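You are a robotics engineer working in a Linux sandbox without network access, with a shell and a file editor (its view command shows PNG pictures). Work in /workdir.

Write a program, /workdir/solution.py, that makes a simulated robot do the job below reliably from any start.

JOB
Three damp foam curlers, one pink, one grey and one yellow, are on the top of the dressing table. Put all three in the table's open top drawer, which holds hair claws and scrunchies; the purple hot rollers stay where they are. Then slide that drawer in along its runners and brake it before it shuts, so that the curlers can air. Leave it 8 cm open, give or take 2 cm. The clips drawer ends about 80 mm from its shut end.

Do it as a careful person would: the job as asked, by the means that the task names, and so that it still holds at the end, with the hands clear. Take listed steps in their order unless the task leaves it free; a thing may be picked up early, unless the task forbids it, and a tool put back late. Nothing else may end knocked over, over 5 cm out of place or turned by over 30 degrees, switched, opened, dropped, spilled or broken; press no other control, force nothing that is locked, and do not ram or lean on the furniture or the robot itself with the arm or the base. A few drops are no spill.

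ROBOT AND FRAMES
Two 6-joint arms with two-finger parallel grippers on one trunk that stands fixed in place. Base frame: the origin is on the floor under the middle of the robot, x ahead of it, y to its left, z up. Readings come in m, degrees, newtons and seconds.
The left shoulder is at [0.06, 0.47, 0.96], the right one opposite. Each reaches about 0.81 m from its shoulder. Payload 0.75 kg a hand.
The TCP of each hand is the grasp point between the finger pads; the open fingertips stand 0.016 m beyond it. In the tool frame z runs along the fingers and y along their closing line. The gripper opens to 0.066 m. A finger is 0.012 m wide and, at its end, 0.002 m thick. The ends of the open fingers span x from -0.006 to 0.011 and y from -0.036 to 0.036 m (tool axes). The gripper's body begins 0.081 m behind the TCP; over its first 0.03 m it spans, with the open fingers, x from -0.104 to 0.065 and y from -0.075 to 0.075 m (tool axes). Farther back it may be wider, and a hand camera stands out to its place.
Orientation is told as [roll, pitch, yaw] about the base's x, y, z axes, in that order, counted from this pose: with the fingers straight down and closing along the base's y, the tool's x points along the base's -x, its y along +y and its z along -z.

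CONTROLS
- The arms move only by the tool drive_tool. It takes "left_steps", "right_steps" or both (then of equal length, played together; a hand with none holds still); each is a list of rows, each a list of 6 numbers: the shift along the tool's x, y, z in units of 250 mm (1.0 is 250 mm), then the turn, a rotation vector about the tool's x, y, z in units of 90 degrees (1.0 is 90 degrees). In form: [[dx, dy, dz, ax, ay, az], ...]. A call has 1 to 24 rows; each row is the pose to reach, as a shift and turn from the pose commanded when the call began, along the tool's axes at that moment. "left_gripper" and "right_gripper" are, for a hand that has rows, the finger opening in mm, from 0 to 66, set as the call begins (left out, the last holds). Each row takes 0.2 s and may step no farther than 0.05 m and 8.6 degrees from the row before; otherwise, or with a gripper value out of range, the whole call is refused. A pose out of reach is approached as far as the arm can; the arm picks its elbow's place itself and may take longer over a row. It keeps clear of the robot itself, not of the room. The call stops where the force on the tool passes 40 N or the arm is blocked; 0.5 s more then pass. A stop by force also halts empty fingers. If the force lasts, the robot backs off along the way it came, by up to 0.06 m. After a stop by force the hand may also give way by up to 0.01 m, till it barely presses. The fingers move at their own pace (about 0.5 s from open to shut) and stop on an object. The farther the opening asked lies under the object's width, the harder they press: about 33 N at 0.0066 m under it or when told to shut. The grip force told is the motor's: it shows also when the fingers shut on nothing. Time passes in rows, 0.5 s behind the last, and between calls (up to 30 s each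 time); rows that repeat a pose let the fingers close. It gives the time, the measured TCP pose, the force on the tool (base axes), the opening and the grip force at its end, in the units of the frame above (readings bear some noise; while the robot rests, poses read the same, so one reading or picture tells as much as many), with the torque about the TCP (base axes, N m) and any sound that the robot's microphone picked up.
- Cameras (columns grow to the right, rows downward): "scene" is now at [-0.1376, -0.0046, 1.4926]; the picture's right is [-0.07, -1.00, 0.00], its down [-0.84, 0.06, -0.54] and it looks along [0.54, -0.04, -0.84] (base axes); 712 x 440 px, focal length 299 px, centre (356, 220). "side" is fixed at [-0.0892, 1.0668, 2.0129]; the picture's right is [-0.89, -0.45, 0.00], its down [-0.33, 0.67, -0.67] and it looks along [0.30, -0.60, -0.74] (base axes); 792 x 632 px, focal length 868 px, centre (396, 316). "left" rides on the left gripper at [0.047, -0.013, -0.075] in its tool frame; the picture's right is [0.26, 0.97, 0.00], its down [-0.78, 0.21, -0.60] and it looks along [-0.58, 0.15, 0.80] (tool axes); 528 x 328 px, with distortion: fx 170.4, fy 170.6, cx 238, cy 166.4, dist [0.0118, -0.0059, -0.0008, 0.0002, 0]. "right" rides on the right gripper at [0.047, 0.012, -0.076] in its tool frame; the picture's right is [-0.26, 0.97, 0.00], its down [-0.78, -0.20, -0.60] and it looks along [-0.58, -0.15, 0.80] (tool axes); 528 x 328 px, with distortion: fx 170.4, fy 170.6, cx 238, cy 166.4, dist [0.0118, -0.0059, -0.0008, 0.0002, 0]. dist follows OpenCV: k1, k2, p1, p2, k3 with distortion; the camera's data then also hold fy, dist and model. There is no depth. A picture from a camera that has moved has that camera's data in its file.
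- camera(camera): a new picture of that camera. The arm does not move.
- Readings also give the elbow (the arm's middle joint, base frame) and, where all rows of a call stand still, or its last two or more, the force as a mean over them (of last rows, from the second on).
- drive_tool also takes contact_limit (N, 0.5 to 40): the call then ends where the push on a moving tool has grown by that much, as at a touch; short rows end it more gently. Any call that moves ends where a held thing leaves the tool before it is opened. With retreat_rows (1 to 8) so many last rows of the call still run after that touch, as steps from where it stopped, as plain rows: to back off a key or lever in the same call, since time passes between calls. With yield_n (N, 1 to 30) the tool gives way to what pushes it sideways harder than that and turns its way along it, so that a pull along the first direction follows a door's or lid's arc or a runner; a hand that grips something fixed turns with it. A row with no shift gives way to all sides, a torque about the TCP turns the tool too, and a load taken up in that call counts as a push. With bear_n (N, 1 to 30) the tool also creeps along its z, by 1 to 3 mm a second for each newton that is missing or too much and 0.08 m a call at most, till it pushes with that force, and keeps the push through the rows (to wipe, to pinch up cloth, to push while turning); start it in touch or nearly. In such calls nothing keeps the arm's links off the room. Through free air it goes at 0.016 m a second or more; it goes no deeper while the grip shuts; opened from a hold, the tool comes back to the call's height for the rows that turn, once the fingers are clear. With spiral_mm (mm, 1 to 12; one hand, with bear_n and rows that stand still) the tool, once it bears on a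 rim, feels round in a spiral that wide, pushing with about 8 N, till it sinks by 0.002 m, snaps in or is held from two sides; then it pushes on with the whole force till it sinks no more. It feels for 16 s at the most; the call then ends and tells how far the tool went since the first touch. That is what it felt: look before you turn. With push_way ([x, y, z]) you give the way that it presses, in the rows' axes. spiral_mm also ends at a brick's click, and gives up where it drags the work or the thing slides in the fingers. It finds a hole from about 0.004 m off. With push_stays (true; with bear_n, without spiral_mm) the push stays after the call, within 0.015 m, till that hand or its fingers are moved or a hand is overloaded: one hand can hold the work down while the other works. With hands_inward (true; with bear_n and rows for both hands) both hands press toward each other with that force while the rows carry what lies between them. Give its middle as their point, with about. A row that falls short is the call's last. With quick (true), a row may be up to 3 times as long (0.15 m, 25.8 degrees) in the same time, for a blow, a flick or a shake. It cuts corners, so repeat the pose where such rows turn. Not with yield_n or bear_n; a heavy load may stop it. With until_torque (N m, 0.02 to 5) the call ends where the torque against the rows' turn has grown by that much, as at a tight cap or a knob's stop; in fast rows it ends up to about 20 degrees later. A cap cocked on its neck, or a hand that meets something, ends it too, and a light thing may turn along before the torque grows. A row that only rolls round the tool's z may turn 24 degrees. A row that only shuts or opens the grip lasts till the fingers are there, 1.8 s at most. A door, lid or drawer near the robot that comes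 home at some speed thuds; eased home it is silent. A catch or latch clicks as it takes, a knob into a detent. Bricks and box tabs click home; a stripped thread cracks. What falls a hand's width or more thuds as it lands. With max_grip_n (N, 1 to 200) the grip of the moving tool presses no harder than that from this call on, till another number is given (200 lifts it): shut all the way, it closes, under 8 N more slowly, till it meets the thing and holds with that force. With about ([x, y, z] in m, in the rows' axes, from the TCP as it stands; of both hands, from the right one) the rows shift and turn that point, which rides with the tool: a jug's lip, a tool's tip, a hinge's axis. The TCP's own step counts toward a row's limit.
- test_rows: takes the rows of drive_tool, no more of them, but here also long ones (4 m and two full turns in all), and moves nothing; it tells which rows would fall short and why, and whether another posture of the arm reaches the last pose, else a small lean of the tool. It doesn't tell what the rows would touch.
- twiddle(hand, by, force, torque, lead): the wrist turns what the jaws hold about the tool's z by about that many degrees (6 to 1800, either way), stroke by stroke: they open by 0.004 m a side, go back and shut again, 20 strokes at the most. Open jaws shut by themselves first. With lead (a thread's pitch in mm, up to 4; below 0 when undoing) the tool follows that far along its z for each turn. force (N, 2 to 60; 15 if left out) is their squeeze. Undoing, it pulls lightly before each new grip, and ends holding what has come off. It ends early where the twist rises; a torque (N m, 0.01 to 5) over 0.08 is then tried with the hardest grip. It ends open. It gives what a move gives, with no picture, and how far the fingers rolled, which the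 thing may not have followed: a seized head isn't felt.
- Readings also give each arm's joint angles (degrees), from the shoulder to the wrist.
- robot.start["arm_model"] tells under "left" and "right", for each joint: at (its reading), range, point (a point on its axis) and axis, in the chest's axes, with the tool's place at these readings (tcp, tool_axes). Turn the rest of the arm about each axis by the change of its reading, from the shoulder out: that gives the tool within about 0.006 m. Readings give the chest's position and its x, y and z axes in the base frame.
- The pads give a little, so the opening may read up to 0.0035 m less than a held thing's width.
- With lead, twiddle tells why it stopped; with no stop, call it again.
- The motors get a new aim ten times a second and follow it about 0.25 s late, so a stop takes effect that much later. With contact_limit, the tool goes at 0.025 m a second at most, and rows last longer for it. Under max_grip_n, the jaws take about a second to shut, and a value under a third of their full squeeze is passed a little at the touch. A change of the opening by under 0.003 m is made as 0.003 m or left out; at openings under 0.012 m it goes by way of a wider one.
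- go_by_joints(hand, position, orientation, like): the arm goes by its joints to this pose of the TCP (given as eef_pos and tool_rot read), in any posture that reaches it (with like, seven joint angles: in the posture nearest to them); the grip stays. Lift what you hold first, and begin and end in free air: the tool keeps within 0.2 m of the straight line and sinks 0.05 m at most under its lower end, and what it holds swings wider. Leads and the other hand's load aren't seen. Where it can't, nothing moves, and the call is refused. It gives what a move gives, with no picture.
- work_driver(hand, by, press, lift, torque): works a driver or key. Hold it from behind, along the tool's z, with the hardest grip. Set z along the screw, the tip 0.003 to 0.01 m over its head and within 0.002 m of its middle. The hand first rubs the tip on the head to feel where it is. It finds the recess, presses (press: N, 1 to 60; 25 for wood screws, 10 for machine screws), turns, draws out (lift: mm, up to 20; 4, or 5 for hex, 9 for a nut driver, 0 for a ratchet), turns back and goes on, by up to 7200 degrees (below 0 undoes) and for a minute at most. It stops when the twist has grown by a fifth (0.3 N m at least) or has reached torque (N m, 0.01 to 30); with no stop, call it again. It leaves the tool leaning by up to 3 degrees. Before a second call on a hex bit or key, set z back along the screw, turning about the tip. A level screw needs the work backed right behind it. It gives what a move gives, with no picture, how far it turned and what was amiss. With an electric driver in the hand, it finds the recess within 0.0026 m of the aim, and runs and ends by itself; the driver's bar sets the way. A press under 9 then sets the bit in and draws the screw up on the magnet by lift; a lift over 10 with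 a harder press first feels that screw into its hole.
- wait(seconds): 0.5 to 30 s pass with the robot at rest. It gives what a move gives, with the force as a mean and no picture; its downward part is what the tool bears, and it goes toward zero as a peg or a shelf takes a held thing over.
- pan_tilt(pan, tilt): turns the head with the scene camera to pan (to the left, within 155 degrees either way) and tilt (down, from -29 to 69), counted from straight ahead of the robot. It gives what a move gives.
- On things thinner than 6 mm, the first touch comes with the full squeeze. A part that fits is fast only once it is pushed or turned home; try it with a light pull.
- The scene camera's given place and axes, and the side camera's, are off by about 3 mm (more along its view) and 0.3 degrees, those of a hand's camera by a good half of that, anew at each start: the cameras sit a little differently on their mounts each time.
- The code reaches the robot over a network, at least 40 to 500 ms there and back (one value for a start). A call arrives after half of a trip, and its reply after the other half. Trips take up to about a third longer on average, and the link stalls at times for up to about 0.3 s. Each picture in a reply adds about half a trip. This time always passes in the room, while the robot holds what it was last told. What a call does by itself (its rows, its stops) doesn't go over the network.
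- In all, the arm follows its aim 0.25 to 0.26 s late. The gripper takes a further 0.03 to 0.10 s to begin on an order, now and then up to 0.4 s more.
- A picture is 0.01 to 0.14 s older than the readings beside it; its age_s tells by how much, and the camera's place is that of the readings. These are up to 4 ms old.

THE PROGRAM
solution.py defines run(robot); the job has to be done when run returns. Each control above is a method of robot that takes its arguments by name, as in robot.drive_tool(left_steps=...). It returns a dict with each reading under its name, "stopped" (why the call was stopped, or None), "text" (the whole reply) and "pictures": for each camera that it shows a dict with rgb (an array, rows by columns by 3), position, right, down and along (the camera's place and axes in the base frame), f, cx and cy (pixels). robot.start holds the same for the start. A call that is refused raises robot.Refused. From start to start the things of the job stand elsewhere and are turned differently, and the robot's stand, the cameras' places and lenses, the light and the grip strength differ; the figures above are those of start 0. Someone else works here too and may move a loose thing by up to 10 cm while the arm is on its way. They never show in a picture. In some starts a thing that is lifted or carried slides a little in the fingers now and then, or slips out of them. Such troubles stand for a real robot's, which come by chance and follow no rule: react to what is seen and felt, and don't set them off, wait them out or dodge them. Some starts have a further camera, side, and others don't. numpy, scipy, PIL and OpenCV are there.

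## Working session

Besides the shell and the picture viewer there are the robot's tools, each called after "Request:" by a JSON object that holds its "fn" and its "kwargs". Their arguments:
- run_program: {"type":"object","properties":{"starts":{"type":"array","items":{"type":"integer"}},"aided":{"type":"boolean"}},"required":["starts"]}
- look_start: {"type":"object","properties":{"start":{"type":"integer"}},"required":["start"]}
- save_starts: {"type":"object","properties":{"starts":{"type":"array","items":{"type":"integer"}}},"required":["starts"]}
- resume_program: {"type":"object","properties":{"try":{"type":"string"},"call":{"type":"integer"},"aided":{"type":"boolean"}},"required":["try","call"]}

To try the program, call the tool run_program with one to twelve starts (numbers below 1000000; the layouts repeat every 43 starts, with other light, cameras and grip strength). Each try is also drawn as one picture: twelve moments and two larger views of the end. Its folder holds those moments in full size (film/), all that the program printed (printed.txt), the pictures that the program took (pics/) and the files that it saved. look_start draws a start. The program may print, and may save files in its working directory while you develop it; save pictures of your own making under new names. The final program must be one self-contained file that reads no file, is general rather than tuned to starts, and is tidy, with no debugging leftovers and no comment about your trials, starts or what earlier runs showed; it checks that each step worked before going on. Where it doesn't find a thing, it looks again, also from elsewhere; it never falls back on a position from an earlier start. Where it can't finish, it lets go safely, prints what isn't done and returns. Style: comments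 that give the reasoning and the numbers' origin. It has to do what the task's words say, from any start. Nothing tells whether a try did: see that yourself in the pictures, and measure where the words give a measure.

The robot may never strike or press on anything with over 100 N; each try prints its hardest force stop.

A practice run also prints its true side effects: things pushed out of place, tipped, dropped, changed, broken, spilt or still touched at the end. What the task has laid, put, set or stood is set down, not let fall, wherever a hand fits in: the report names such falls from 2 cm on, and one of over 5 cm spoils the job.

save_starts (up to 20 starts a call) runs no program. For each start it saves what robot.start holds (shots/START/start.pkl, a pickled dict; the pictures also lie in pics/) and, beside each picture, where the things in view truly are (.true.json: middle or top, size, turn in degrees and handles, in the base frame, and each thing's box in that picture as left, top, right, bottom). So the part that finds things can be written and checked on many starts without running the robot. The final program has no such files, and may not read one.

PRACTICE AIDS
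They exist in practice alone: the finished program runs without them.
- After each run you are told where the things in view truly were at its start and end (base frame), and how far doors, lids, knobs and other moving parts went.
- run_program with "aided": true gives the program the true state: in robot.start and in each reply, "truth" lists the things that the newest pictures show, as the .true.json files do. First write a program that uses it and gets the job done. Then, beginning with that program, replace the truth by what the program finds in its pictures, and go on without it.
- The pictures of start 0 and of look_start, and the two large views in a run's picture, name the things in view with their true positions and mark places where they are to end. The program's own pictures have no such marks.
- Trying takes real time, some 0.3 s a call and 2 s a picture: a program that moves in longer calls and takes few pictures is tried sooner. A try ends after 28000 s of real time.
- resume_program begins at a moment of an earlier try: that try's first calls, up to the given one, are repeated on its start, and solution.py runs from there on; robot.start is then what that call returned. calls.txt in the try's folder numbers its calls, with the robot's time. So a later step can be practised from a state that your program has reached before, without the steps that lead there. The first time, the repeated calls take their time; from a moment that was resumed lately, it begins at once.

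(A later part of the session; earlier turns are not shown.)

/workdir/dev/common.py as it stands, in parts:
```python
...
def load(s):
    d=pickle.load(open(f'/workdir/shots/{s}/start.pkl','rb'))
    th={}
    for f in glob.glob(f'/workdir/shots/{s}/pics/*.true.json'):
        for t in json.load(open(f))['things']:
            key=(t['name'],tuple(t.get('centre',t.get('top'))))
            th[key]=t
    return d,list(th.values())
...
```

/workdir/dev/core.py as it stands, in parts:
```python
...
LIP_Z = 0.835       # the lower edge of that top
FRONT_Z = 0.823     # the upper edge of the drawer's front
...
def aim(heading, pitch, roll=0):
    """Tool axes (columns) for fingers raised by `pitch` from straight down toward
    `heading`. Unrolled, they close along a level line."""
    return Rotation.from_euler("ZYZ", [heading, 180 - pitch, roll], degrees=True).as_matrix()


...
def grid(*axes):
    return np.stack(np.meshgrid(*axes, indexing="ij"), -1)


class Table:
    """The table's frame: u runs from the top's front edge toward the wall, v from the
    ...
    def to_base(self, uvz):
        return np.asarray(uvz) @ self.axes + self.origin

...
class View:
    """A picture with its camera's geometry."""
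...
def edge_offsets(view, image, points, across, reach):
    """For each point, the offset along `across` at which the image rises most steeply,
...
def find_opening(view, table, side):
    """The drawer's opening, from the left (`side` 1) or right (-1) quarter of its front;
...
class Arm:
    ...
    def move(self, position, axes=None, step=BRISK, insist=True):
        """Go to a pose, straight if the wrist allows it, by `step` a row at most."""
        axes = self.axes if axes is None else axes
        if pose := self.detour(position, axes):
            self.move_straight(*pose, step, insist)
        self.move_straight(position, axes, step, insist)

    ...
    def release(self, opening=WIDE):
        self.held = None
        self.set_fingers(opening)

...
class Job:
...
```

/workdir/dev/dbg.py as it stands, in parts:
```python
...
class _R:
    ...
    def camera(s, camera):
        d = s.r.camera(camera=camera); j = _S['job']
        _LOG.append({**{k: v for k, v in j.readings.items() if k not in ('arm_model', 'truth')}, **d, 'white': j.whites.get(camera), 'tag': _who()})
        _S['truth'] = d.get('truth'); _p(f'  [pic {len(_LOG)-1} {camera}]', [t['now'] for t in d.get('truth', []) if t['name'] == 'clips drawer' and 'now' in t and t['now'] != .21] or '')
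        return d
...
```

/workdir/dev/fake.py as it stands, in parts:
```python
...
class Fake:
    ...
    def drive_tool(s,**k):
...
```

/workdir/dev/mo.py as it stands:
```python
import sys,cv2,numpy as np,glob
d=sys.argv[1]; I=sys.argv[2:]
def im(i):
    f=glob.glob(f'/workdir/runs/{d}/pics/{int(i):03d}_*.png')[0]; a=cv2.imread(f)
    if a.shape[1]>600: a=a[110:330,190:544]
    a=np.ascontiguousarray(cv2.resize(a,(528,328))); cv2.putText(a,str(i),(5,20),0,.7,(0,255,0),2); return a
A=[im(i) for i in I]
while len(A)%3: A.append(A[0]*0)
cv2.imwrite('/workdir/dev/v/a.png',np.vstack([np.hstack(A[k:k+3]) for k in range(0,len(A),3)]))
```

View /workdir/dev/v/b.png

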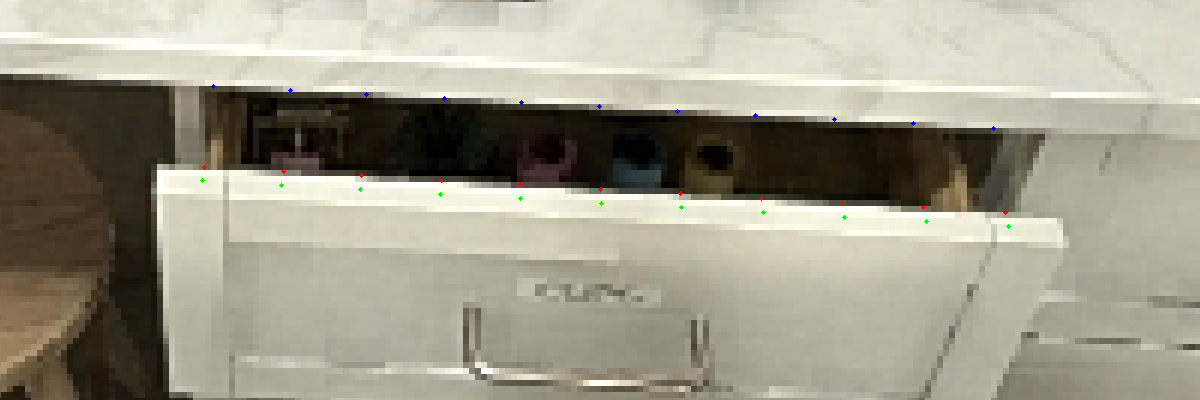

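View /workdir/dev/v/a.png

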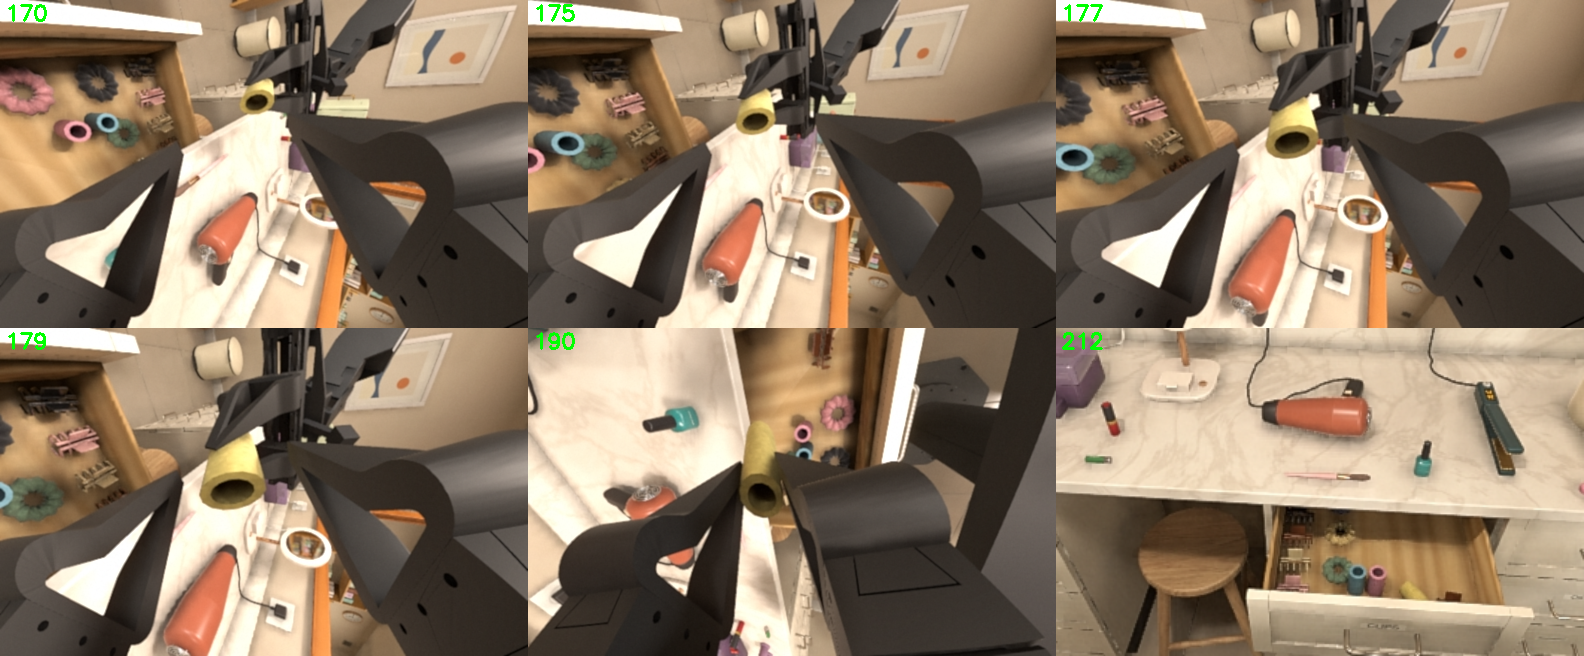

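```bash
cd /workdir/dev && ls ../runs/043_start784905/film ../runs/043_start806374/film; sed -n 160,186p ../runs/043_start806374/calls.txt; python3 mo.py 043_start806374 52 126 190 40 115 179; cp v/a.png v/c.png; python3 mo.py 043_start759983 18 26 50 70 95 159
```

```text
../runs/043_start784905/film:
00_0s.png
01_15s.png
02_51s.png
03_79s.png
04_102s.png
05_148s.png
06_187s.png
07_259s.png
08_306s.png
09_314s.png
10_327s.png
11_334s.png

../runs/043_start806374/film:
00_0s.png
01_28s.png
02_67s.png
03_105s.png
04_144s.png
05_202s.png
06_242s.png
07_315s.png
08_344s.png
09_354s.png
10_360s.png
11_369s.png
160 287.7 s drive_tool
161 288.7 s drive_tool
162 289.9 s drive_tool
163 291.0 s drive_tool
164 292.1 s drive_tool
165 293.1 s drive_tool
166 294.2 s drive_tool
167 295.2 s drive_tool
168 296.3 s drive_tool
169 297.6 s drive_tool
170 298.6 s drive_tool
171 299.9 s drive_tool
172 300.9 s drive_tool
173 302.0 s drive_tool
174 304.2 s drive_tool
175 306.7 s drive_tool
176 310.8 s drive_tool
177 314.7 s drive_tool
178 314.8 s camera
179 319.1 s drive_tool
180 322.9 s drive_tool
181 324.0 s drive_tool
182 325.2 s drive_tool
183 326.3 s drive_tool
184 327.3 s drive_tool
185 328.4 s drive_tool
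186 329.4 s drive_tool
```

View /workdir/runs/043_start784905/film.png

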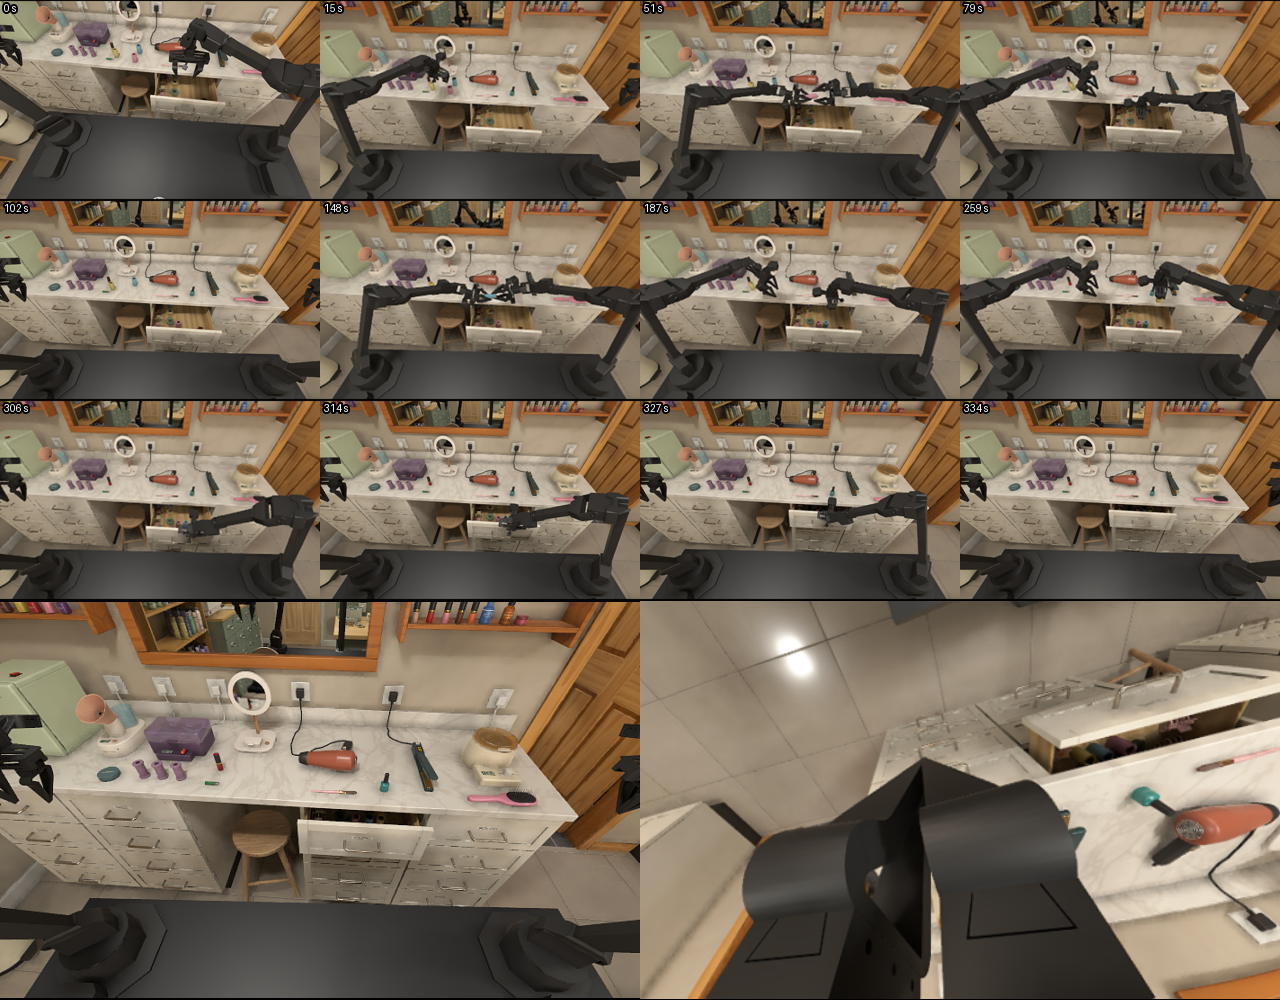

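View /workdir/dev/v/c.png

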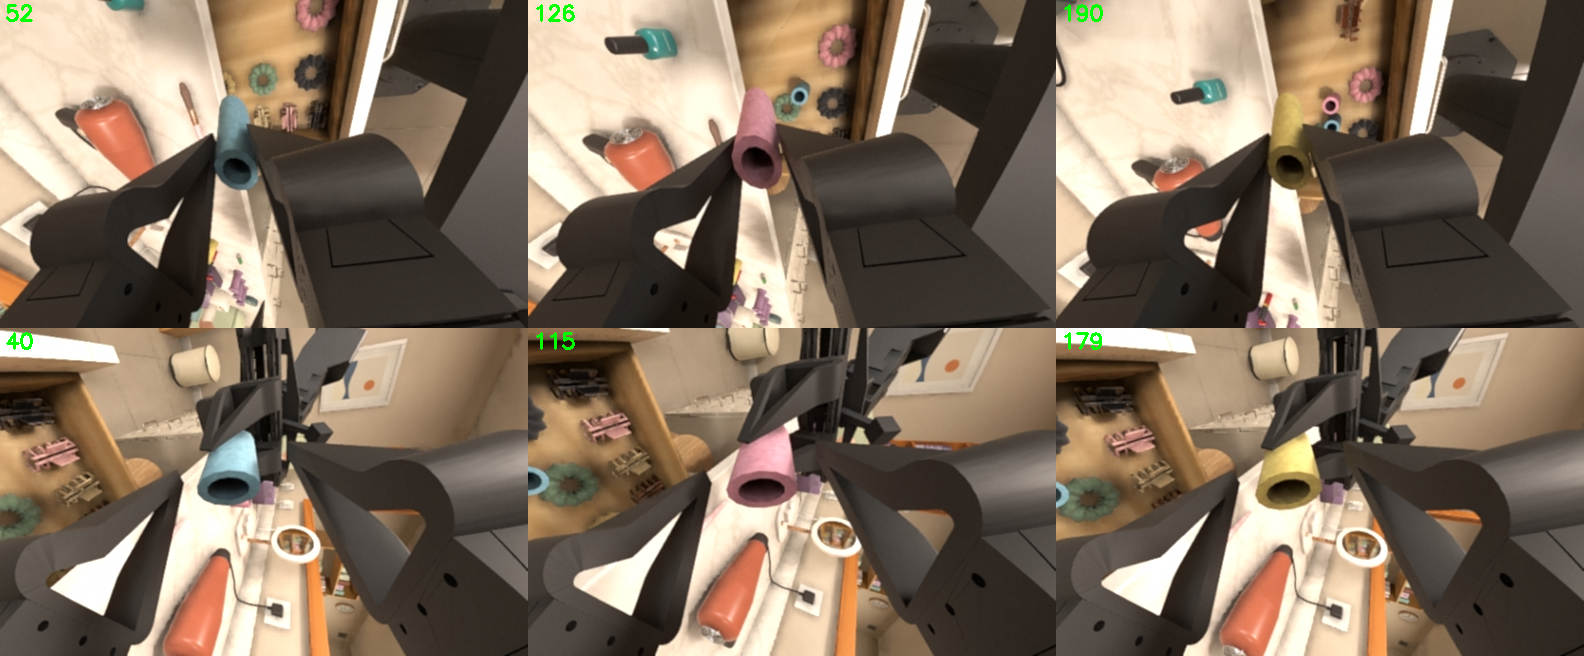

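View /workdir/dev/v/a.png

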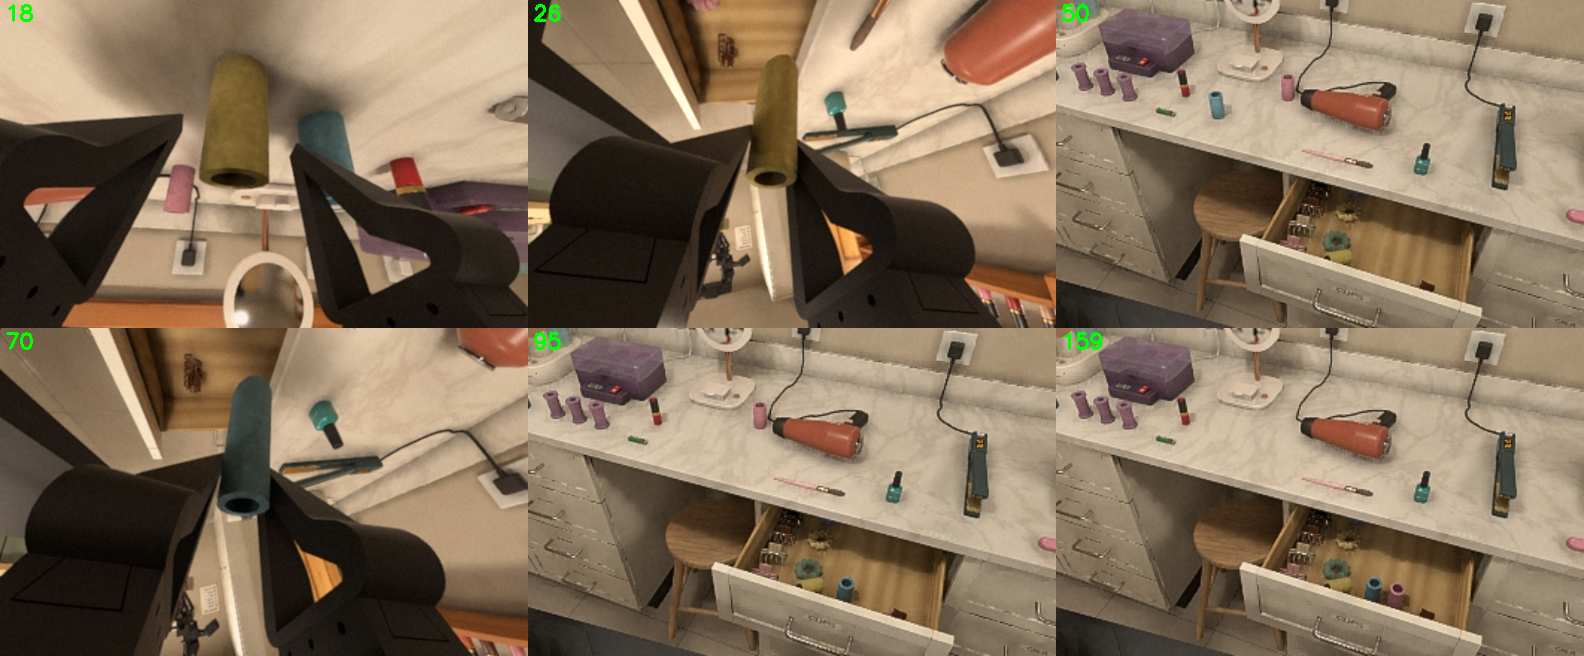

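```bash
cd /workdir && cp solution.py dev/final_v6.py && cat > solution.py <<'EOF'
import numpy as np
def run(robot):
    s = robot.start
    for k in ('t','left_eef_pos','left_tool_rot','left_ft_force','left_ft_torque','left_opening','right_eef_pos','right_tool_rot','right_ft_force','right_ft_torque','right_opening'):
        print(k, s.get(k), end='; ')
    print()
    for c in ('left', 'right', 'scene'):
        d = robot.camera(camera=c)
        print(c, [(t['name'], t.get('centre'), t.get('tilt'), t.get('now')) for t in d.get('truth', []) if t['name'] in ('foam curler', 'clips drawer')])
EOF
sed -n 20,46p runs/043_start759983/calls.txt | tr '\n' ';'
```

```text
20 34.7 s drive_tool;21 35.0 s camera;22 37.3 s drive_tool;23 39.2 s drive_tool;24 40.4 s drive_tool;25 41.5 s drive_tool;26 42.6 s drive_tool;27 43.8 s drive_tool;28 44.9 s drive_tool;29 46.0 s drive_tool;30 47.2 s drive_tool;31 48.4 s drive_tool;32 49.5 s drive_tool;33 50.7 s drive_tool;34 51.8 s drive_tool;35 52.9 s drive_tool;36 54.0 s drive_tool;37 56.1 s drive_tool;38 58.6 s drive_tool;39 63.4 s drive_tool;40 63.7 s camera;41 68.9 s drive_tool;42 69.8 s drive_tool;43 70.1 s camera;44 72.4 s drive_tool;45 73.9 s drive_tool;46 74.1 s camera;
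```

Request:
{"fn": "resume_program", "kwargs": {"try": "043_start784905", "call": 205, "aided": true}}

```text
start 784905: the program ran to its end; ended at 335 s after 3 calls; force stops 0; side effects: none; picture: runs/044_start784905/film.png
truly, at the start (base frame, m): foam curler middle [0.592, 0.225, 0.891], turned 155.0 degrees; clips drawer top [0.57, -0.145, 0.665], turned -93.0 degrees; foam curler middle [0.633, 0.365, 0.891], turned -95.0 degrees; foam curler middle [0.689, 0.209, 0.891], turned 4.0 degrees; clips drawer middle [0.501, -0.141, 0.699], slid to 0.21 (shut 0.0, open 0.385); makeup brush middle [0.566, -0.036, 0.866], turned -93.0 degrees; nail polish cap middle [0.587, -0.216, 0.902], turned -93.0 degrees; hot roller middle [0.641, 0.673, 0.891], turned -93.0 degrees; powder compact lid middle [0.637, 0.803, 0.875], turned to -0.0 degrees (shut 0.0, open 125.0); nail polish bottle middle [0.587, -0.216, 0.879], turned -93.0 degrees; powder compact middle [0.637, 0.803, 0.866], turned -79.0 degrees; hot roller middle [0.637, 0.603, 0.891], turned -93.0 degrees; scrunchie middle [0.388, -0.061, 0.675], turned -95.0 degrees; hot roller middle [0.634, 0.533, 0.891], turned -93.0 degrees; scrunchie middle [0.381, -0.163, 0.675], turned -89.0 degrees; hair claw middle [0.384, 0.027, 0.688], turned -97.0 degrees
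truly, at the end (base frame, m): 
truly, parts that move: clips drawer slides from 0 (shut) to 385 (open) mm: 210 at the start, 85.7 to 210 on the way, 85.7 at the end; powder compact lid turns from 0 (shut) to 125 (open) degrees: -0 at the start, -0 to -0 on the way, -0 at the end; hair claw jaw turns from 0 (shut) to 42 (open) degrees: -0 at the start, -0 to -0 on the way, -0 at the end; battery cover turns from 0 (shut) to 100 (open) degrees: -0 at the start, -0 to -0 on the way, -0 at the end; mirror light key slides from 0 (shut) to 2 (open) mm: -0 at the start, -0 to -0 on the way, -0 at the end; makeup mirror head turns from 0 (shut) to 40 (open) degrees: 0 at the start, 0 to 0 on the way, 0 at the end; hot roller switch turns from -8 (shut) to 8 (open) degrees: -8 at the start, -8 to -8 on the way, -8 at the end; hair claw jaw turns from 0 (shut) to 42 (open) degrees: -0 at the start, -0 to -0 on the way, -0 at the end
t 334.1; left_eef_pos [0.2553, 0.6017, 1.1298]; left_tool_rot [-1.8, -2.0, -0.3]; left_ft_force [-5.9, -5.1, -7.8]; left_ft_torque [0.05, -0.19, 0.01]; left_opening 0.0659; right_eef_pos [0.2579, -0.6023, 1.1258]; right_tool_rot [2.5, -1.3, -0.1]; right_ft_force [-6.6, 5.3, -10.7]; right_ft_torque [-0.17, -0.35, -0.02]; right_opening 0.0; 
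left []
right []
scene []
```

Request:
{"fn": "resume_program", "kwargs": {"try": "043_start806374", "call": 172, "aided": true}}

```text
start 806374: the program ran to its end; ended at 302 s after 3 calls; force stops 0; side effects: curler is still touched; picture: runs/045_start806374/film.png
truly, at the start (base frame, m): foam curler middle [0.7, 0.217, 0.891], turned 132.0 degrees; clips drawer top [0.549, -0.176, 0.665], turned -96.0 degrees; foam curler middle [0.675, 0.3, 0.891], turned -105.0 degrees; foam curler middle [0.562, 0.169, 0.891], turned 82.0 degrees; clips drawer middle [0.481, -0.169, 0.699], slid to 0.21 (shut 0.0, open 0.385); makeup brush middle [0.551, -0.067, 0.866], turned -96.0 degrees; nail polish cap middle [0.562, -0.248, 0.902], turned -96.0 degrees; nail polish bottle middle [0.562, -0.248, 0.879], turned -96.0 degrees; hot roller middle [0.663, 0.637, 0.891], turned -96.0 degrees; powder compact lid middle [0.667, 0.767, 0.875], turned to -0.0 degrees (shut 0.0, open 125.0); powder compact middle [0.667, 0.767, 0.866], turned -82.0 degrees; hot roller middle [0.656, 0.567, 0.891], turned -96.0 degrees; scrunchie middle [0.36, -0.184, 0.675], turned -92.0 degrees; scrunchie middle [0.372, -0.083, 0.675], turned -98.0 degrees; hair claw middle [0.372, 0.006, 0.688], turned -100.0 degrees; hot roller middle [0.649, 0.497, 0.891], turned -96.0 degrees
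truly, at the end (base frame, m): 
truly, parts that move: clips drawer slides from 0 (shut) to 385 (open) mm: 210 at the start, 210 to 210 on the way, 210 at the end; powder compact lid turns from 0 (shut) to 125 (open) degrees: -0 at the start, -0 to -0 on the way, -0 at the end; hair claw jaw turns from 0 (shut) to 42 (open) degrees: -0 at the start, -0 to -0 on the way, -0 at the end; hair claw jaw turns from 0 (shut) to 42 (open) degrees: -0 at the start, -0 to -0 on the way, -0 at the end; battery cover turns from 0 (shut) to 100 (open) degrees: -0 at the start, -0 to -0 on the way, -0 at the end; mirror light key slides from 0 (shut) to 2 (open) mm: -0 at the start, -0 to -0 on the way, -0 at the end; makeup mirror head turns from 0 (shut) to 40 (open) degrees: 0 at the start, 0 to 0 on the way, 0 at the end; hair claw jaw turns from 0 (shut) to 42 (open) degrees: -0 at the start, -0 to -0 on the way, -0 at the end
t 300.9; left_eef_pos [0.413, 0.1203, 1.0462]; left_tool_rot [-0.4, -39.3, -89.5]; left_ft_force [3.5, 0.0, -7.2]; left_ft_torque [0.05, 0.33, -0.17]; left_opening 0.0659; right_eef_pos [0.4247, -0.2089, 0.7147]; right_tool_rot [-13.6, 4.7, 83.9]; right_ft_force [-10.8, -9.7, 13.9]; right_ft_torque [-0.34, 0.17, -0.12]; right_opening 0.0202; 
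left []
right []
scene []
```

```bash
cd /workdir && cat dev/core.py > solution.py && cat >> solution.py <<'EOF'

def run(robot):
    j = Job(robot); j.table = t = Table(0.50472, -0.13596, -2.99, 0.08); a = j.arms[1]
    a.release()
    for z in (1.0, 0.95):
        a.move(t.to_base([-0.025, -0.05, z]), aim(t.heading + 90, 30))
        d = robot.camera(camera='right'); print(d['pictures']['right']['position'], d.get('truth'))
    robot.pan_tilt(pan=-15., tilt=48.)
    d = robot.camera(camera='scene'); print(d.get('truth')); print(find_opening(View(d['pictures']['scene']), t, 1))
EOF
```

```text
(no output)
```

Request:
{"fn": "resume_program", "kwargs": {"try": "043_start784905", "call": 205, "aided": true}}

```text
start 784905: the program ran to its end; ended at 342 s after 7 calls; force stops 0; side effects: none; picture: runs/046_start784905/film.png
truly, at the start (base frame, m): foam curler middle [0.592, 0.225, 0.891], turned 155.0 degrees; clips drawer top [0.57, -0.145, 0.665], turned -93.0 degrees; foam curler middle [0.633, 0.365, 0.891], turned -95.0 degrees; foam curler middle [0.689, 0.209, 0.891], turned 4.0 degrees; clips drawer middle [0.501, -0.141, 0.699], slid to 0.21 (shut 0.0, open 0.385); makeup brush middle [0.566, -0.036, 0.866], turned -93.0 degrees; nail polish cap middle [0.587, -0.216, 0.902], turned -93.0 degrees; hot roller middle [0.641, 0.673, 0.891], turned -93.0 degrees; powder compact lid middle [0.637, 0.803, 0.875], turned to -0.0 degrees (shut 0.0, open 125.0); nail polish bottle middle [0.587, -0.216, 0.879], turned -93.0 degrees; powder compact middle [0.637, 0.803, 0.866], turned -79.0 degrees; hot roller middle [0.637, 0.603, 0.891], turned -93.0 degrees; scrunchie middle [0.388, -0.061, 0.675], turned -95.0 degrees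; hot roller middle [0.634, 0.533, 0.891], turned -93.0 degrees; scrunchie middle [0.381, -0.163, 0.675], turned -89.0 degrees; hair claw middle [0.384, 0.027, 0.688], turned -97.0 degrees
truly, at the end (base frame, m): 
truly, parts that move: clips drawer slides from 0 (shut) to 385 (open) mm: 210 at the start, 210 to 210 on the way, 210 at the end; powder compact lid turns from 0 (shut) to 125 (open) degrees: -0 at the start, -0 to -0 on the way, -0 at the end
[ 0.4594 -0.2661  1.0416] []
[ 0.4639 -0.2602  0.9975] []
[]
0.07450000000000004
```

```bash
cd /workdir && cp dev/final_v6.py solution.py; ls runs/046*/pics runs/045*/pics; python3 - <<'EOF'
import cv2,glob,numpy as np
A=[cv2.resize(cv2.imread(f),None,fx=1.5,fy=1.5,interpolation=cv2.INTER_CUBIC) for f in sorted(glob.glob('/workdir/runs/046*/pics/*_right.png'))[-2:]+sorted(glob.glob('/workdir/runs/045*/pics/*_right.png'))[-1:]+sorted(glob.glob('/workdir/runs/045*/pics/*_left.png'))[-1:]]
cv2.imwrite('/workdir/dev/v/a.png',np.vstack([np.hstack(A[:2]),np.hstack(A[2:])]))
EOF
```

```text
runs/045_start806374/pics:
207_left.json
207_left.png
208_right.json
208_right.png
209_scene.json
209_scene.png

runs/046_start784905/pics:
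244_right.json
244_right.png
246_right.json
246_right.png
248_scene.json
248_scene.png
```

View /workdir/dev/v/a.png

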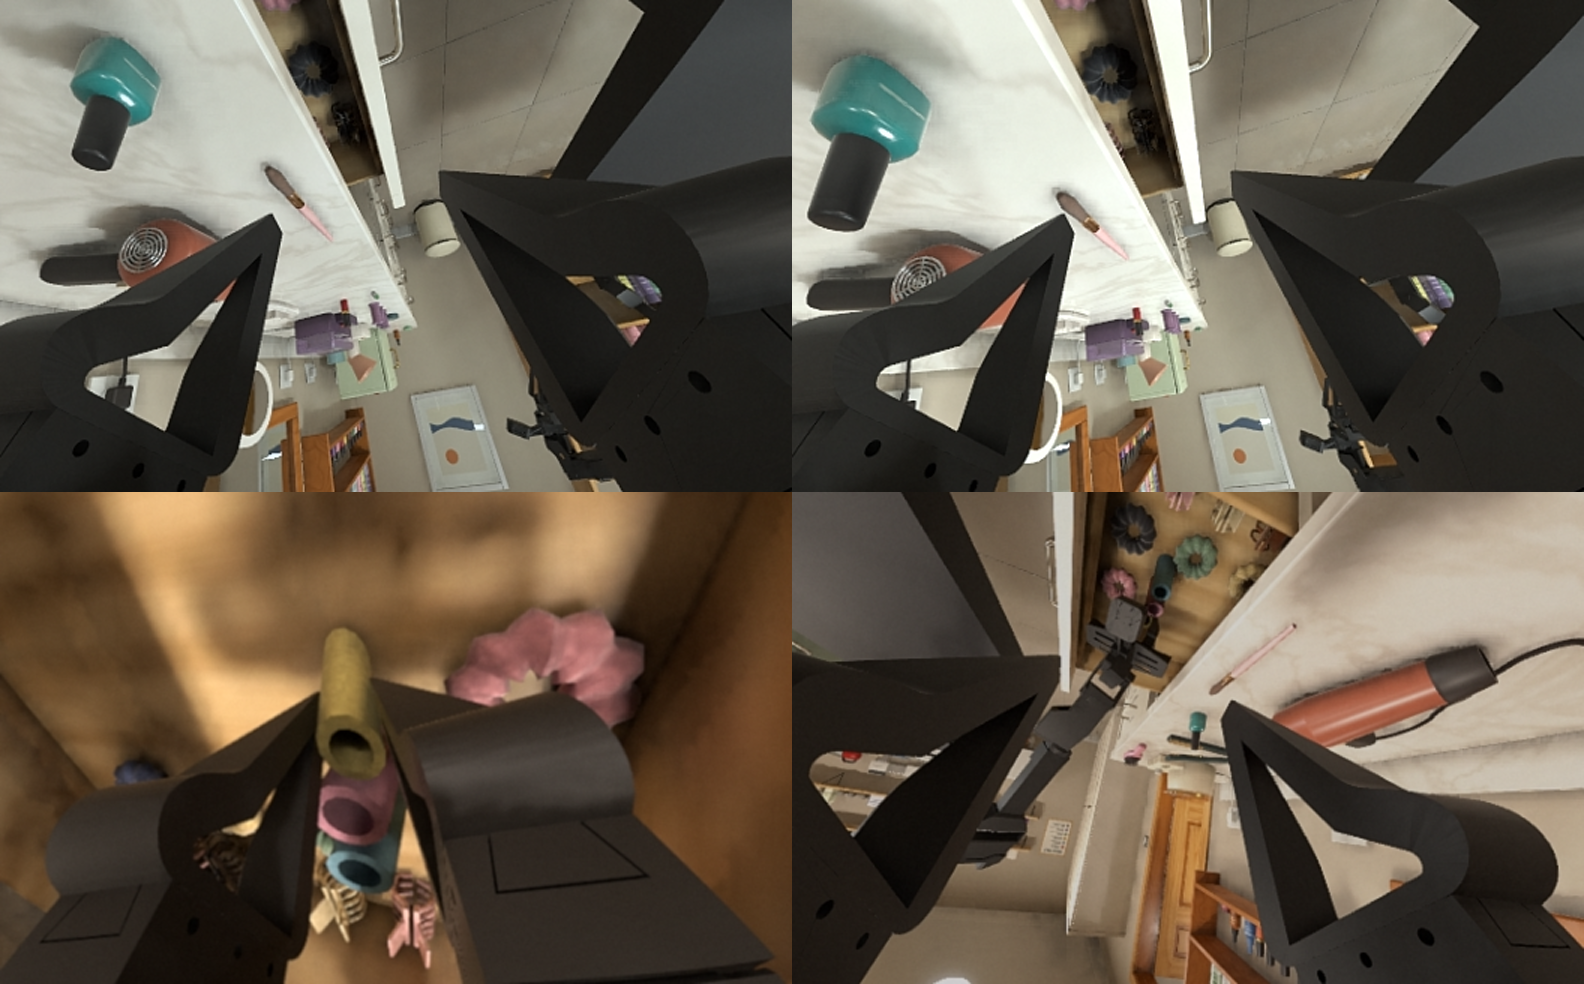

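```bash
cd /workdir/dev && cat > t45.py <<'EOF'
from common import *; from core import *
def pic(f): p=json.load(open(f[:-4]+'.json')); p['rgb']=cv2.imread(f)[...,::-1]; return p
t=Table(0.50472, -0.13596, -2.99, 0.08)
for n in (244,246):
    v=View(pic(f'/workdir/runs/046_start784905/pics/{n}_right.png'))
    vs=np.linspace(0.0,0.08,9)
    a,_=edge_offsets(v,v.blue,t.to_base(grid([0],vs,[LIP_Z]).reshape(-1,3)),t.inward,.025)
    b,_=edge_offsets(v,v.blue,t.to_base(grid([-t.gap],vs,[FRONT_Z]).reshape(-1,3)),-t.inward,.025)
    c,_=edge_offsets(v,v.blue,t.to_base(grid([-t.gap-.019],vs,[FRONT_Z]).reshape(-1,3)),t.inward,.025)
    print(n,'opening',1000*(0.08+np.median(a+b)),'thickness',1000*(.019-np.median(b+c)))
EOF
python3 t45.py; cd ..; cat > solution.py <<'EOF'
def run(robot):
    s = robot.start
    for k in ('t','left_eef_pos','left_tool_rot','left_ft_force','left_opening','right_eef_pos','right_tool_rot','right_ft_force','right_opening'):
        print(k, s.get(k), end='; ')
    for c in ('left', 'right'):
        d = robot.camera(camera=c)
        print(c, [(t.get('centre'), t.get('tilt')) for t in d.get('truth', []) if t['name'] in ('foam curler',)])
EOF
```

```text
244 opening 79.50000000000004 thickness 17.499999999999957
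246 opening 79.00000000000004 thickness 17.999999999999957
```

Request:
{"fn": "resume_program", "kwargs": {"try": "043_start806374", "call": 173, "aided": true}}

```text
start 806374: the program ran to its end; ended at 302 s after 2 calls; force stops 0; side effects: none; picture: runs/047_start806374/film.png
truly, at the start (base frame, m): foam curler middle [0.7, 0.217, 0.891], turned 132.0 degrees; clips drawer top [0.549, -0.176, 0.665], turned -96.0 degrees; foam curler middle [0.675, 0.3, 0.891], turned -105.0 degrees; foam curler middle [0.562, 0.169, 0.891], turned 82.0 degrees; clips drawer middle [0.481, -0.169, 0.699], slid to 0.21 (shut 0.0, open 0.385); makeup brush middle [0.551, -0.067, 0.866], turned -96.0 degrees; nail polish cap middle [0.562, -0.248, 0.902], turned -96.0 degrees; nail polish bottle middle [0.562, -0.248, 0.879], turned -96.0 degrees; hot roller middle [0.663, 0.637, 0.891], turned -96.0 degrees; powder compact lid middle [0.667, 0.767, 0.875], turned to -0.0 degrees (shut 0.0, open 125.0); powder compact middle [0.667, 0.767, 0.866], turned -82.0 degrees; hot roller middle [0.656, 0.567, 0.891], turned -96.0 degrees; scrunchie middle [0.36, -0.184, 0.675], turned -92.0 degrees; scrunchie middle [0.372, -0.083, 0.675], turned -98.0 degrees; hair claw middle [0.372, 0.006, 0.688], turned -100.0 degrees; hot roller middle [0.649, 0.497, 0.891], turned -96.0 degrees
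truly, at the end (base frame, m): 
truly, parts that move: clips drawer slides from 0 (shut) to 385 (open) mm: 210 at the start, 210 to 210 on the way, 210 at the end; powder compact lid turns from 0 (shut) to 125 (open) degrees: -0 at the start, -0 to -0 on the way, -0 at the end
t 302.0; left_eef_pos [0.413, 0.1203, 1.0462]; left_tool_rot [-0.4, -39.3, -89.5]; left_ft_force [3.4, 0.0, -7.2]; left_opening 0.0659; right_eef_pos [0.4234, -0.2094, 0.7105]; right_tool_rot [-13.4, 4.8, 83.7]; right_ft_force [-6.4, -6.3, 7.8]; right_opening 0.0498; left []
right []
```

Request:
{"fn": "resume_program", "kwargs": {"try": "043_start759983", "call": 35, "aided": true}}

```text
start 759983: the program ran to its end; ended at 54 s after 2 calls; force stops 0; side effects: curler is still touched; picture: runs/048_start759983/film.png
truly, at the start (base frame, m): foam curler middle [0.788, 0.313, 0.891], turned 134.0 degrees; clips drawer top [0.587, 0.032, 0.665], turned -95.0 degrees; foam curler middle [0.631, 0.391, 0.891], turned -4.0 degrees; foam curler middle [0.669, 0.455, 0.891], turned -90.0 degrees; clips drawer middle [0.519, 0.038, 0.699], slid to 0.21 (shut 0.0, open 0.385); hairbrush middle [0.543, -0.436, 0.88], turned -92.0 degrees; wax warmer dial middle [0.644, -0.493, 0.904], turned to 0.0 degrees (shut 0.0, open 180.0); wax warmer lid middle [0.763, -0.476, 0.975], turned to -0.0 degrees (shut 0.0, open 105.0); wax warmer middle [0.729, -0.473, 0.912], turned -95.0 degrees; straightener jaw middle [0.68, -0.207, 0.905], turned to 10.0 degrees (shut 0.0, open 10.0); makeup brush middle [0.588, 0.141, 0.866], turned -95.0 degrees; polish drawer middle [0.687, -0.439, 0.699], slid to 0.0 (shut 0.0, open 0.385)
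truly, at the end (base frame, m): foam curler middle [0.788, 0.313, 0.891], turned 134.0 degrees; clips drawer top [0.587, 0.032, 0.665], turned -95.0 degrees; foam curler middle [0.464, 0.067, 0.698], turned -82.0 degrees; foam curler middle [0.669, 0.455, 0.891], turned -90.0 degrees; clips drawer middle [0.519, 0.038, 0.699], slid to 0.21 (shut 0.0, open 0.385); scrunchie middle [0.398, 0.021, 0.675], turned -92.0 degrees; scrunchie middle [0.509, 0.113, 0.675], turned -99.0 degrees; scrunchie middle [0.409, 0.122, 0.675], turned -97.0 degrees; hair claw middle [0.467, 0.207, 0.688], turned -94.0 degrees; hair claw jaw middle [0.449, 0.208, 0.68], turned to -0.0 degrees (shut 0.0, open 42.0); hair claw jaw middle [0.514, 0.202, 0.68], turned to -0.0 degrees (shut 0.0, open 42.0); hair claw middle [0.426, -0.095, 0.688], turned -103.0 degrees; hair claw jaw middle [0.408, -0.091, 0.68], turned to -0.0 degrees (shut 0.0, open 42.0); scrunchie middle [0.609, 0.105, 0.675], turned -93.0 degrees; hair claw middle [0.532, 0.202, 0.688], turned -90.0 degrees; hair claw jaw middle [0.577, 0.196, 0.68], turned to -0.0 degrees (shut 0.0, open 42.0)
truly, parts that move: clips drawer slides from 0 (shut) to 385 (open) mm: 210 at the start, 210 to 210 on the way, 210 at the end; wax warmer dial turns from 0 (shut) to 180 (open) degrees: 0 at the start, 0 to 0 on the way, 0 at the end; wax warmer lid turns from 0 (shut) to 105 (open) degrees: -0 at the start, -0 to -0 on the way, -0 at the end; straightener jaw turns from 0 (shut) to 10 (open) degrees: 10 at the start, 10 to 10 on the way, 10 at the end; polish drawer slides from 0 (shut) to 385 (open) mm: 0 at the start, 0 to 0 on the way, 0 at the end; battery cover turns from 0 (shut) to 100 (open) degrees: -0 at the start,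 -0 to -0 on the way, -0 at the end; mirror light key slides from 0 (shut) to 2 (open) mm: -0 at the start, -0 to -0 on the way, -0 at the end; makeup mirror head turns from 0 (shut) to 40 (open) degrees: 0 at the start, 0 to 0 on the way, 0 at the end
t 52.9; left_eef_pos [0.4618, 0.0642, 0.7121]; left_tool_rot [14.2, -19.8, -99.8]; left_ft_force [-13.3, 12.1, 9.7]; left_opening 0.0205; right_eef_pos [0.26, -0.6019, 1.1221]; right_tool_rot [0.8, 0.3, -0.1]; right_ft_force [3.2, 0.3, -7.9]; right_opening 0.0659; left [([0.788, 0.313, 0.891], 0), ([0.464, 0.067, 0.698], 20), ([0.669, 0.455, 0.891], 0)]
right [([0.788, 0.313, 0.891], 0), ([0.464, 0.067, 0.698], 20), ([0.669, 0.455, 0.891], 0)]
```

Request:
{"fn": "resume_program", "kwargs": {"try": "043_start759983", "call": 36, "aided": true}}

```text
start 759983: the program ran to its end; ended at 55 s after 2 calls; force stops 0; side effects: none; picture: runs/049_start759983/film.png
truly, at the start (base frame, m): foam curler middle [0.788, 0.313, 0.891], turned 134.0 degrees; clips drawer top [0.587, 0.032, 0.665], turned -95.0 degrees; foam curler middle [0.631, 0.391, 0.891], turned -4.0 degrees; foam curler middle [0.669, 0.455, 0.891], turned -90.0 degrees; clips drawer middle [0.519, 0.038, 0.699], slid to 0.21 (shut 0.0, open 0.385); hairbrush middle [0.543, -0.436, 0.88], turned -92.0 degrees; wax warmer dial middle [0.644, -0.493, 0.904], turned to 0.0 degrees (shut 0.0, open 180.0); wax warmer lid middle [0.763, -0.476, 0.975], turned to -0.0 degrees (shut 0.0, open 105.0); wax warmer middle [0.729, -0.473, 0.912], turned -95.0 degrees; straightener jaw middle [0.68, -0.207, 0.905], turned to 10.0 degrees (shut 0.0, open 10.0); makeup brush middle [0.588, 0.141, 0.866], turned -95.0 degrees; polish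 drawer middle [0.687, -0.439, 0.699], slid to 0.0 (shut 0.0, open 0.385)
truly, at the end (base frame, m): foam curler middle [0.788, 0.313, 0.891], turned 134.0 degrees; clips drawer top [0.587, 0.032, 0.665], turned -95.0 degrees; foam curler middle [0.454, 0.1, 0.692], turned -78.0 degrees; foam curler middle [0.669, 0.455, 0.891], turned -90.0 degrees; clips drawer middle [0.519, 0.038, 0.699], slid to 0.21 (shut 0.0, open 0.385); scrunchie middle [0.398, 0.021, 0.675], turned -92.0 degrees; scrunchie middle [0.509, 0.113, 0.675], turned -99.0 degrees; scrunchie middle [0.409, 0.123, 0.675], turned -97.0 degrees; hair claw middle [0.467, 0.207, 0.688], turned -94.0 degrees; hair claw jaw middle [0.449, 0.208, 0.68], turned to -0.0 degrees (shut 0.0, open 42.0); hair claw jaw middle [0.514, 0.202, 0.68], turned to -0.0 degrees (shut 0.0, open 42.0); hair claw middle [0.426, -0.095, 0.688], turned -103.0 degrees; hair claw jaw middle [0.408, -0.091, 0.68], turned to -0.0 degrees (shut 0.0, open 42.0); scrunchie middle [0.609, 0.105, 0.675], turned -93.0 degrees; hair claw middle [0.532, 0.202, 0.688], turned -90.0 degrees; hair claw jaw middle [0.577, 0.196, 0.68], turned to -0.0 degrees (shut 0.0, open 42.0)
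truly, parts that move: clips drawer slides from 0 (shut) to 385 (open) mm: 210 at the start, 210 to 210 on the way, 210 at the end; wax warmer dial turns from 0 (shut) to 180 (open) degrees: 0 at the start, 0 to 0 on the way, 0 at the end; wax warmer lid turns from 0 (shut) to 105 (open) degrees: -0 at the start, -0 to -0 on the way, -0 at the end; straightener jaw turns from 0 (shut) to 10 (open) degrees: 10 at the start, 10 to 10 on the way, 10 at the end; polish drawer slides from 0 (shut) to 385 (open) mm: 0 at the start, 0 to 0 on the way, 0 at the end; hair claw jaw turns from 0 (shut) to 42 (open) degrees: -0 at the start, -0 to -0 on the way, -0 at the end; hair claw jaw turns from 0 (shut) to 42 (open) degrees: -0 at the start, -0 to -0 on the way, -0 at the end; hair claw jaw turns from 0 (shut) to 42 (open) degrees: -0 at the start, -0 to -0 on the way, -0 at the end
t 54.0; left_eef_pos [0.4612, 0.0643, 0.7104]; left_tool_rot [14.1, -19.7, -100.0]; left_ft_force [-10.7, 9.2, 6.9]; left_opening 0.0504; right_eef_pos [0.2599, -0.6017, 1.1222]; right_tool_rot [0.8, 0.3, -0.1]; right_ft_force [3.0, 0.3, -7.2]; right_opening 0.0659; left [([0.788, 0.313, 0.891], 0), ([0.454, 0.1, 0.692], 65), ([0.669, 0.455, 0.891], 0)]
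right [([0.788, 0.313, 0.891], 0), ([0.454, 0.1, 0.692], 65), ([0.669, 0.455, 0.891], 0)]
```

```bash
cd /workdir && cp dev/final_v6.py solution.py; python3 - <<'EOF'
import cv2,glob,numpy as np
g=lambda n,c: sorted(glob.glob(f'/workdir/runs/{n}*/pics/*_{c}.png'))[-1]
A=[cv2.resize(cv2.imread(f),None,fx=1.3,fy=1.3,interpolation=cv2.INTER_CUBIC) for f in (g('045','right'),g('047','right'),g('048','left'),g('049','left'))]
cv2.imwrite('/workdir/dev/v/a.png',np.vstack([np.hstack(A[:2]),np.hstack(A[2:])]))
EOF
```

```text
(no output)
```

View /workdir/dev/v/a.png

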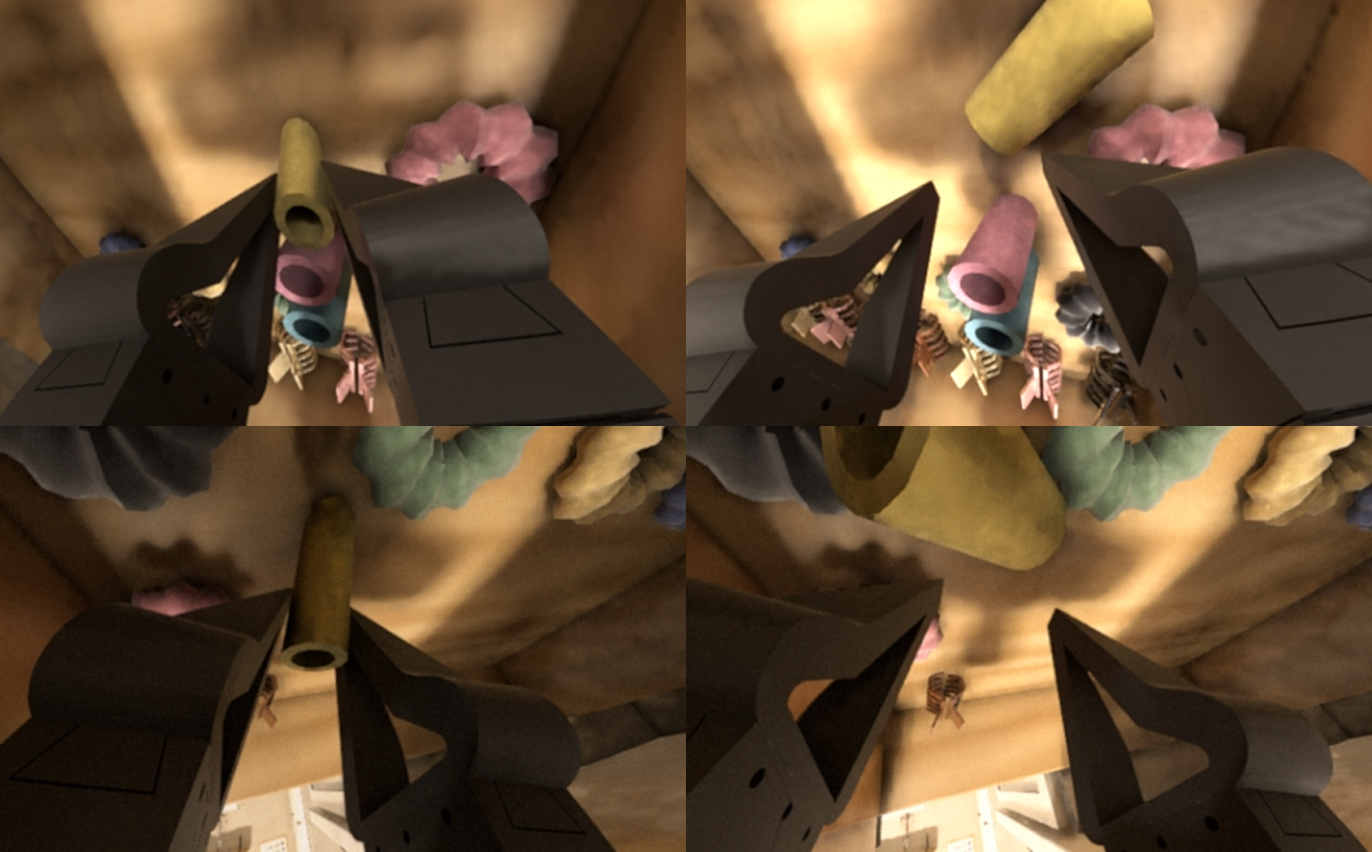

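```bash
cd /workdir; cat > solution.py <<'EOF'
def run(robot):
    s = robot.start
    side = 'left' if s['left_opening'] < 0.03 else 'right'
    def tr(): 
        d = robot.camera(camera=side)
        return [(t.get('centre'), t.get('tilt')) for t in d.get('truth', []) if t['name'] in ('foam curler',) and t['centre'][2] < .8]
    for mm in (24, 28, 32, 36, 50):
        d = robot.drive_tool(**{side + '_steps': [[0] * 6], side + '_gripper': mm}, max_grip_n=10)
        print(mm, d[side + '_opening'], d[side + '_eef_pos'], d[side + '_ft_force'], tr())
EOF
```

```text
(no output)
```

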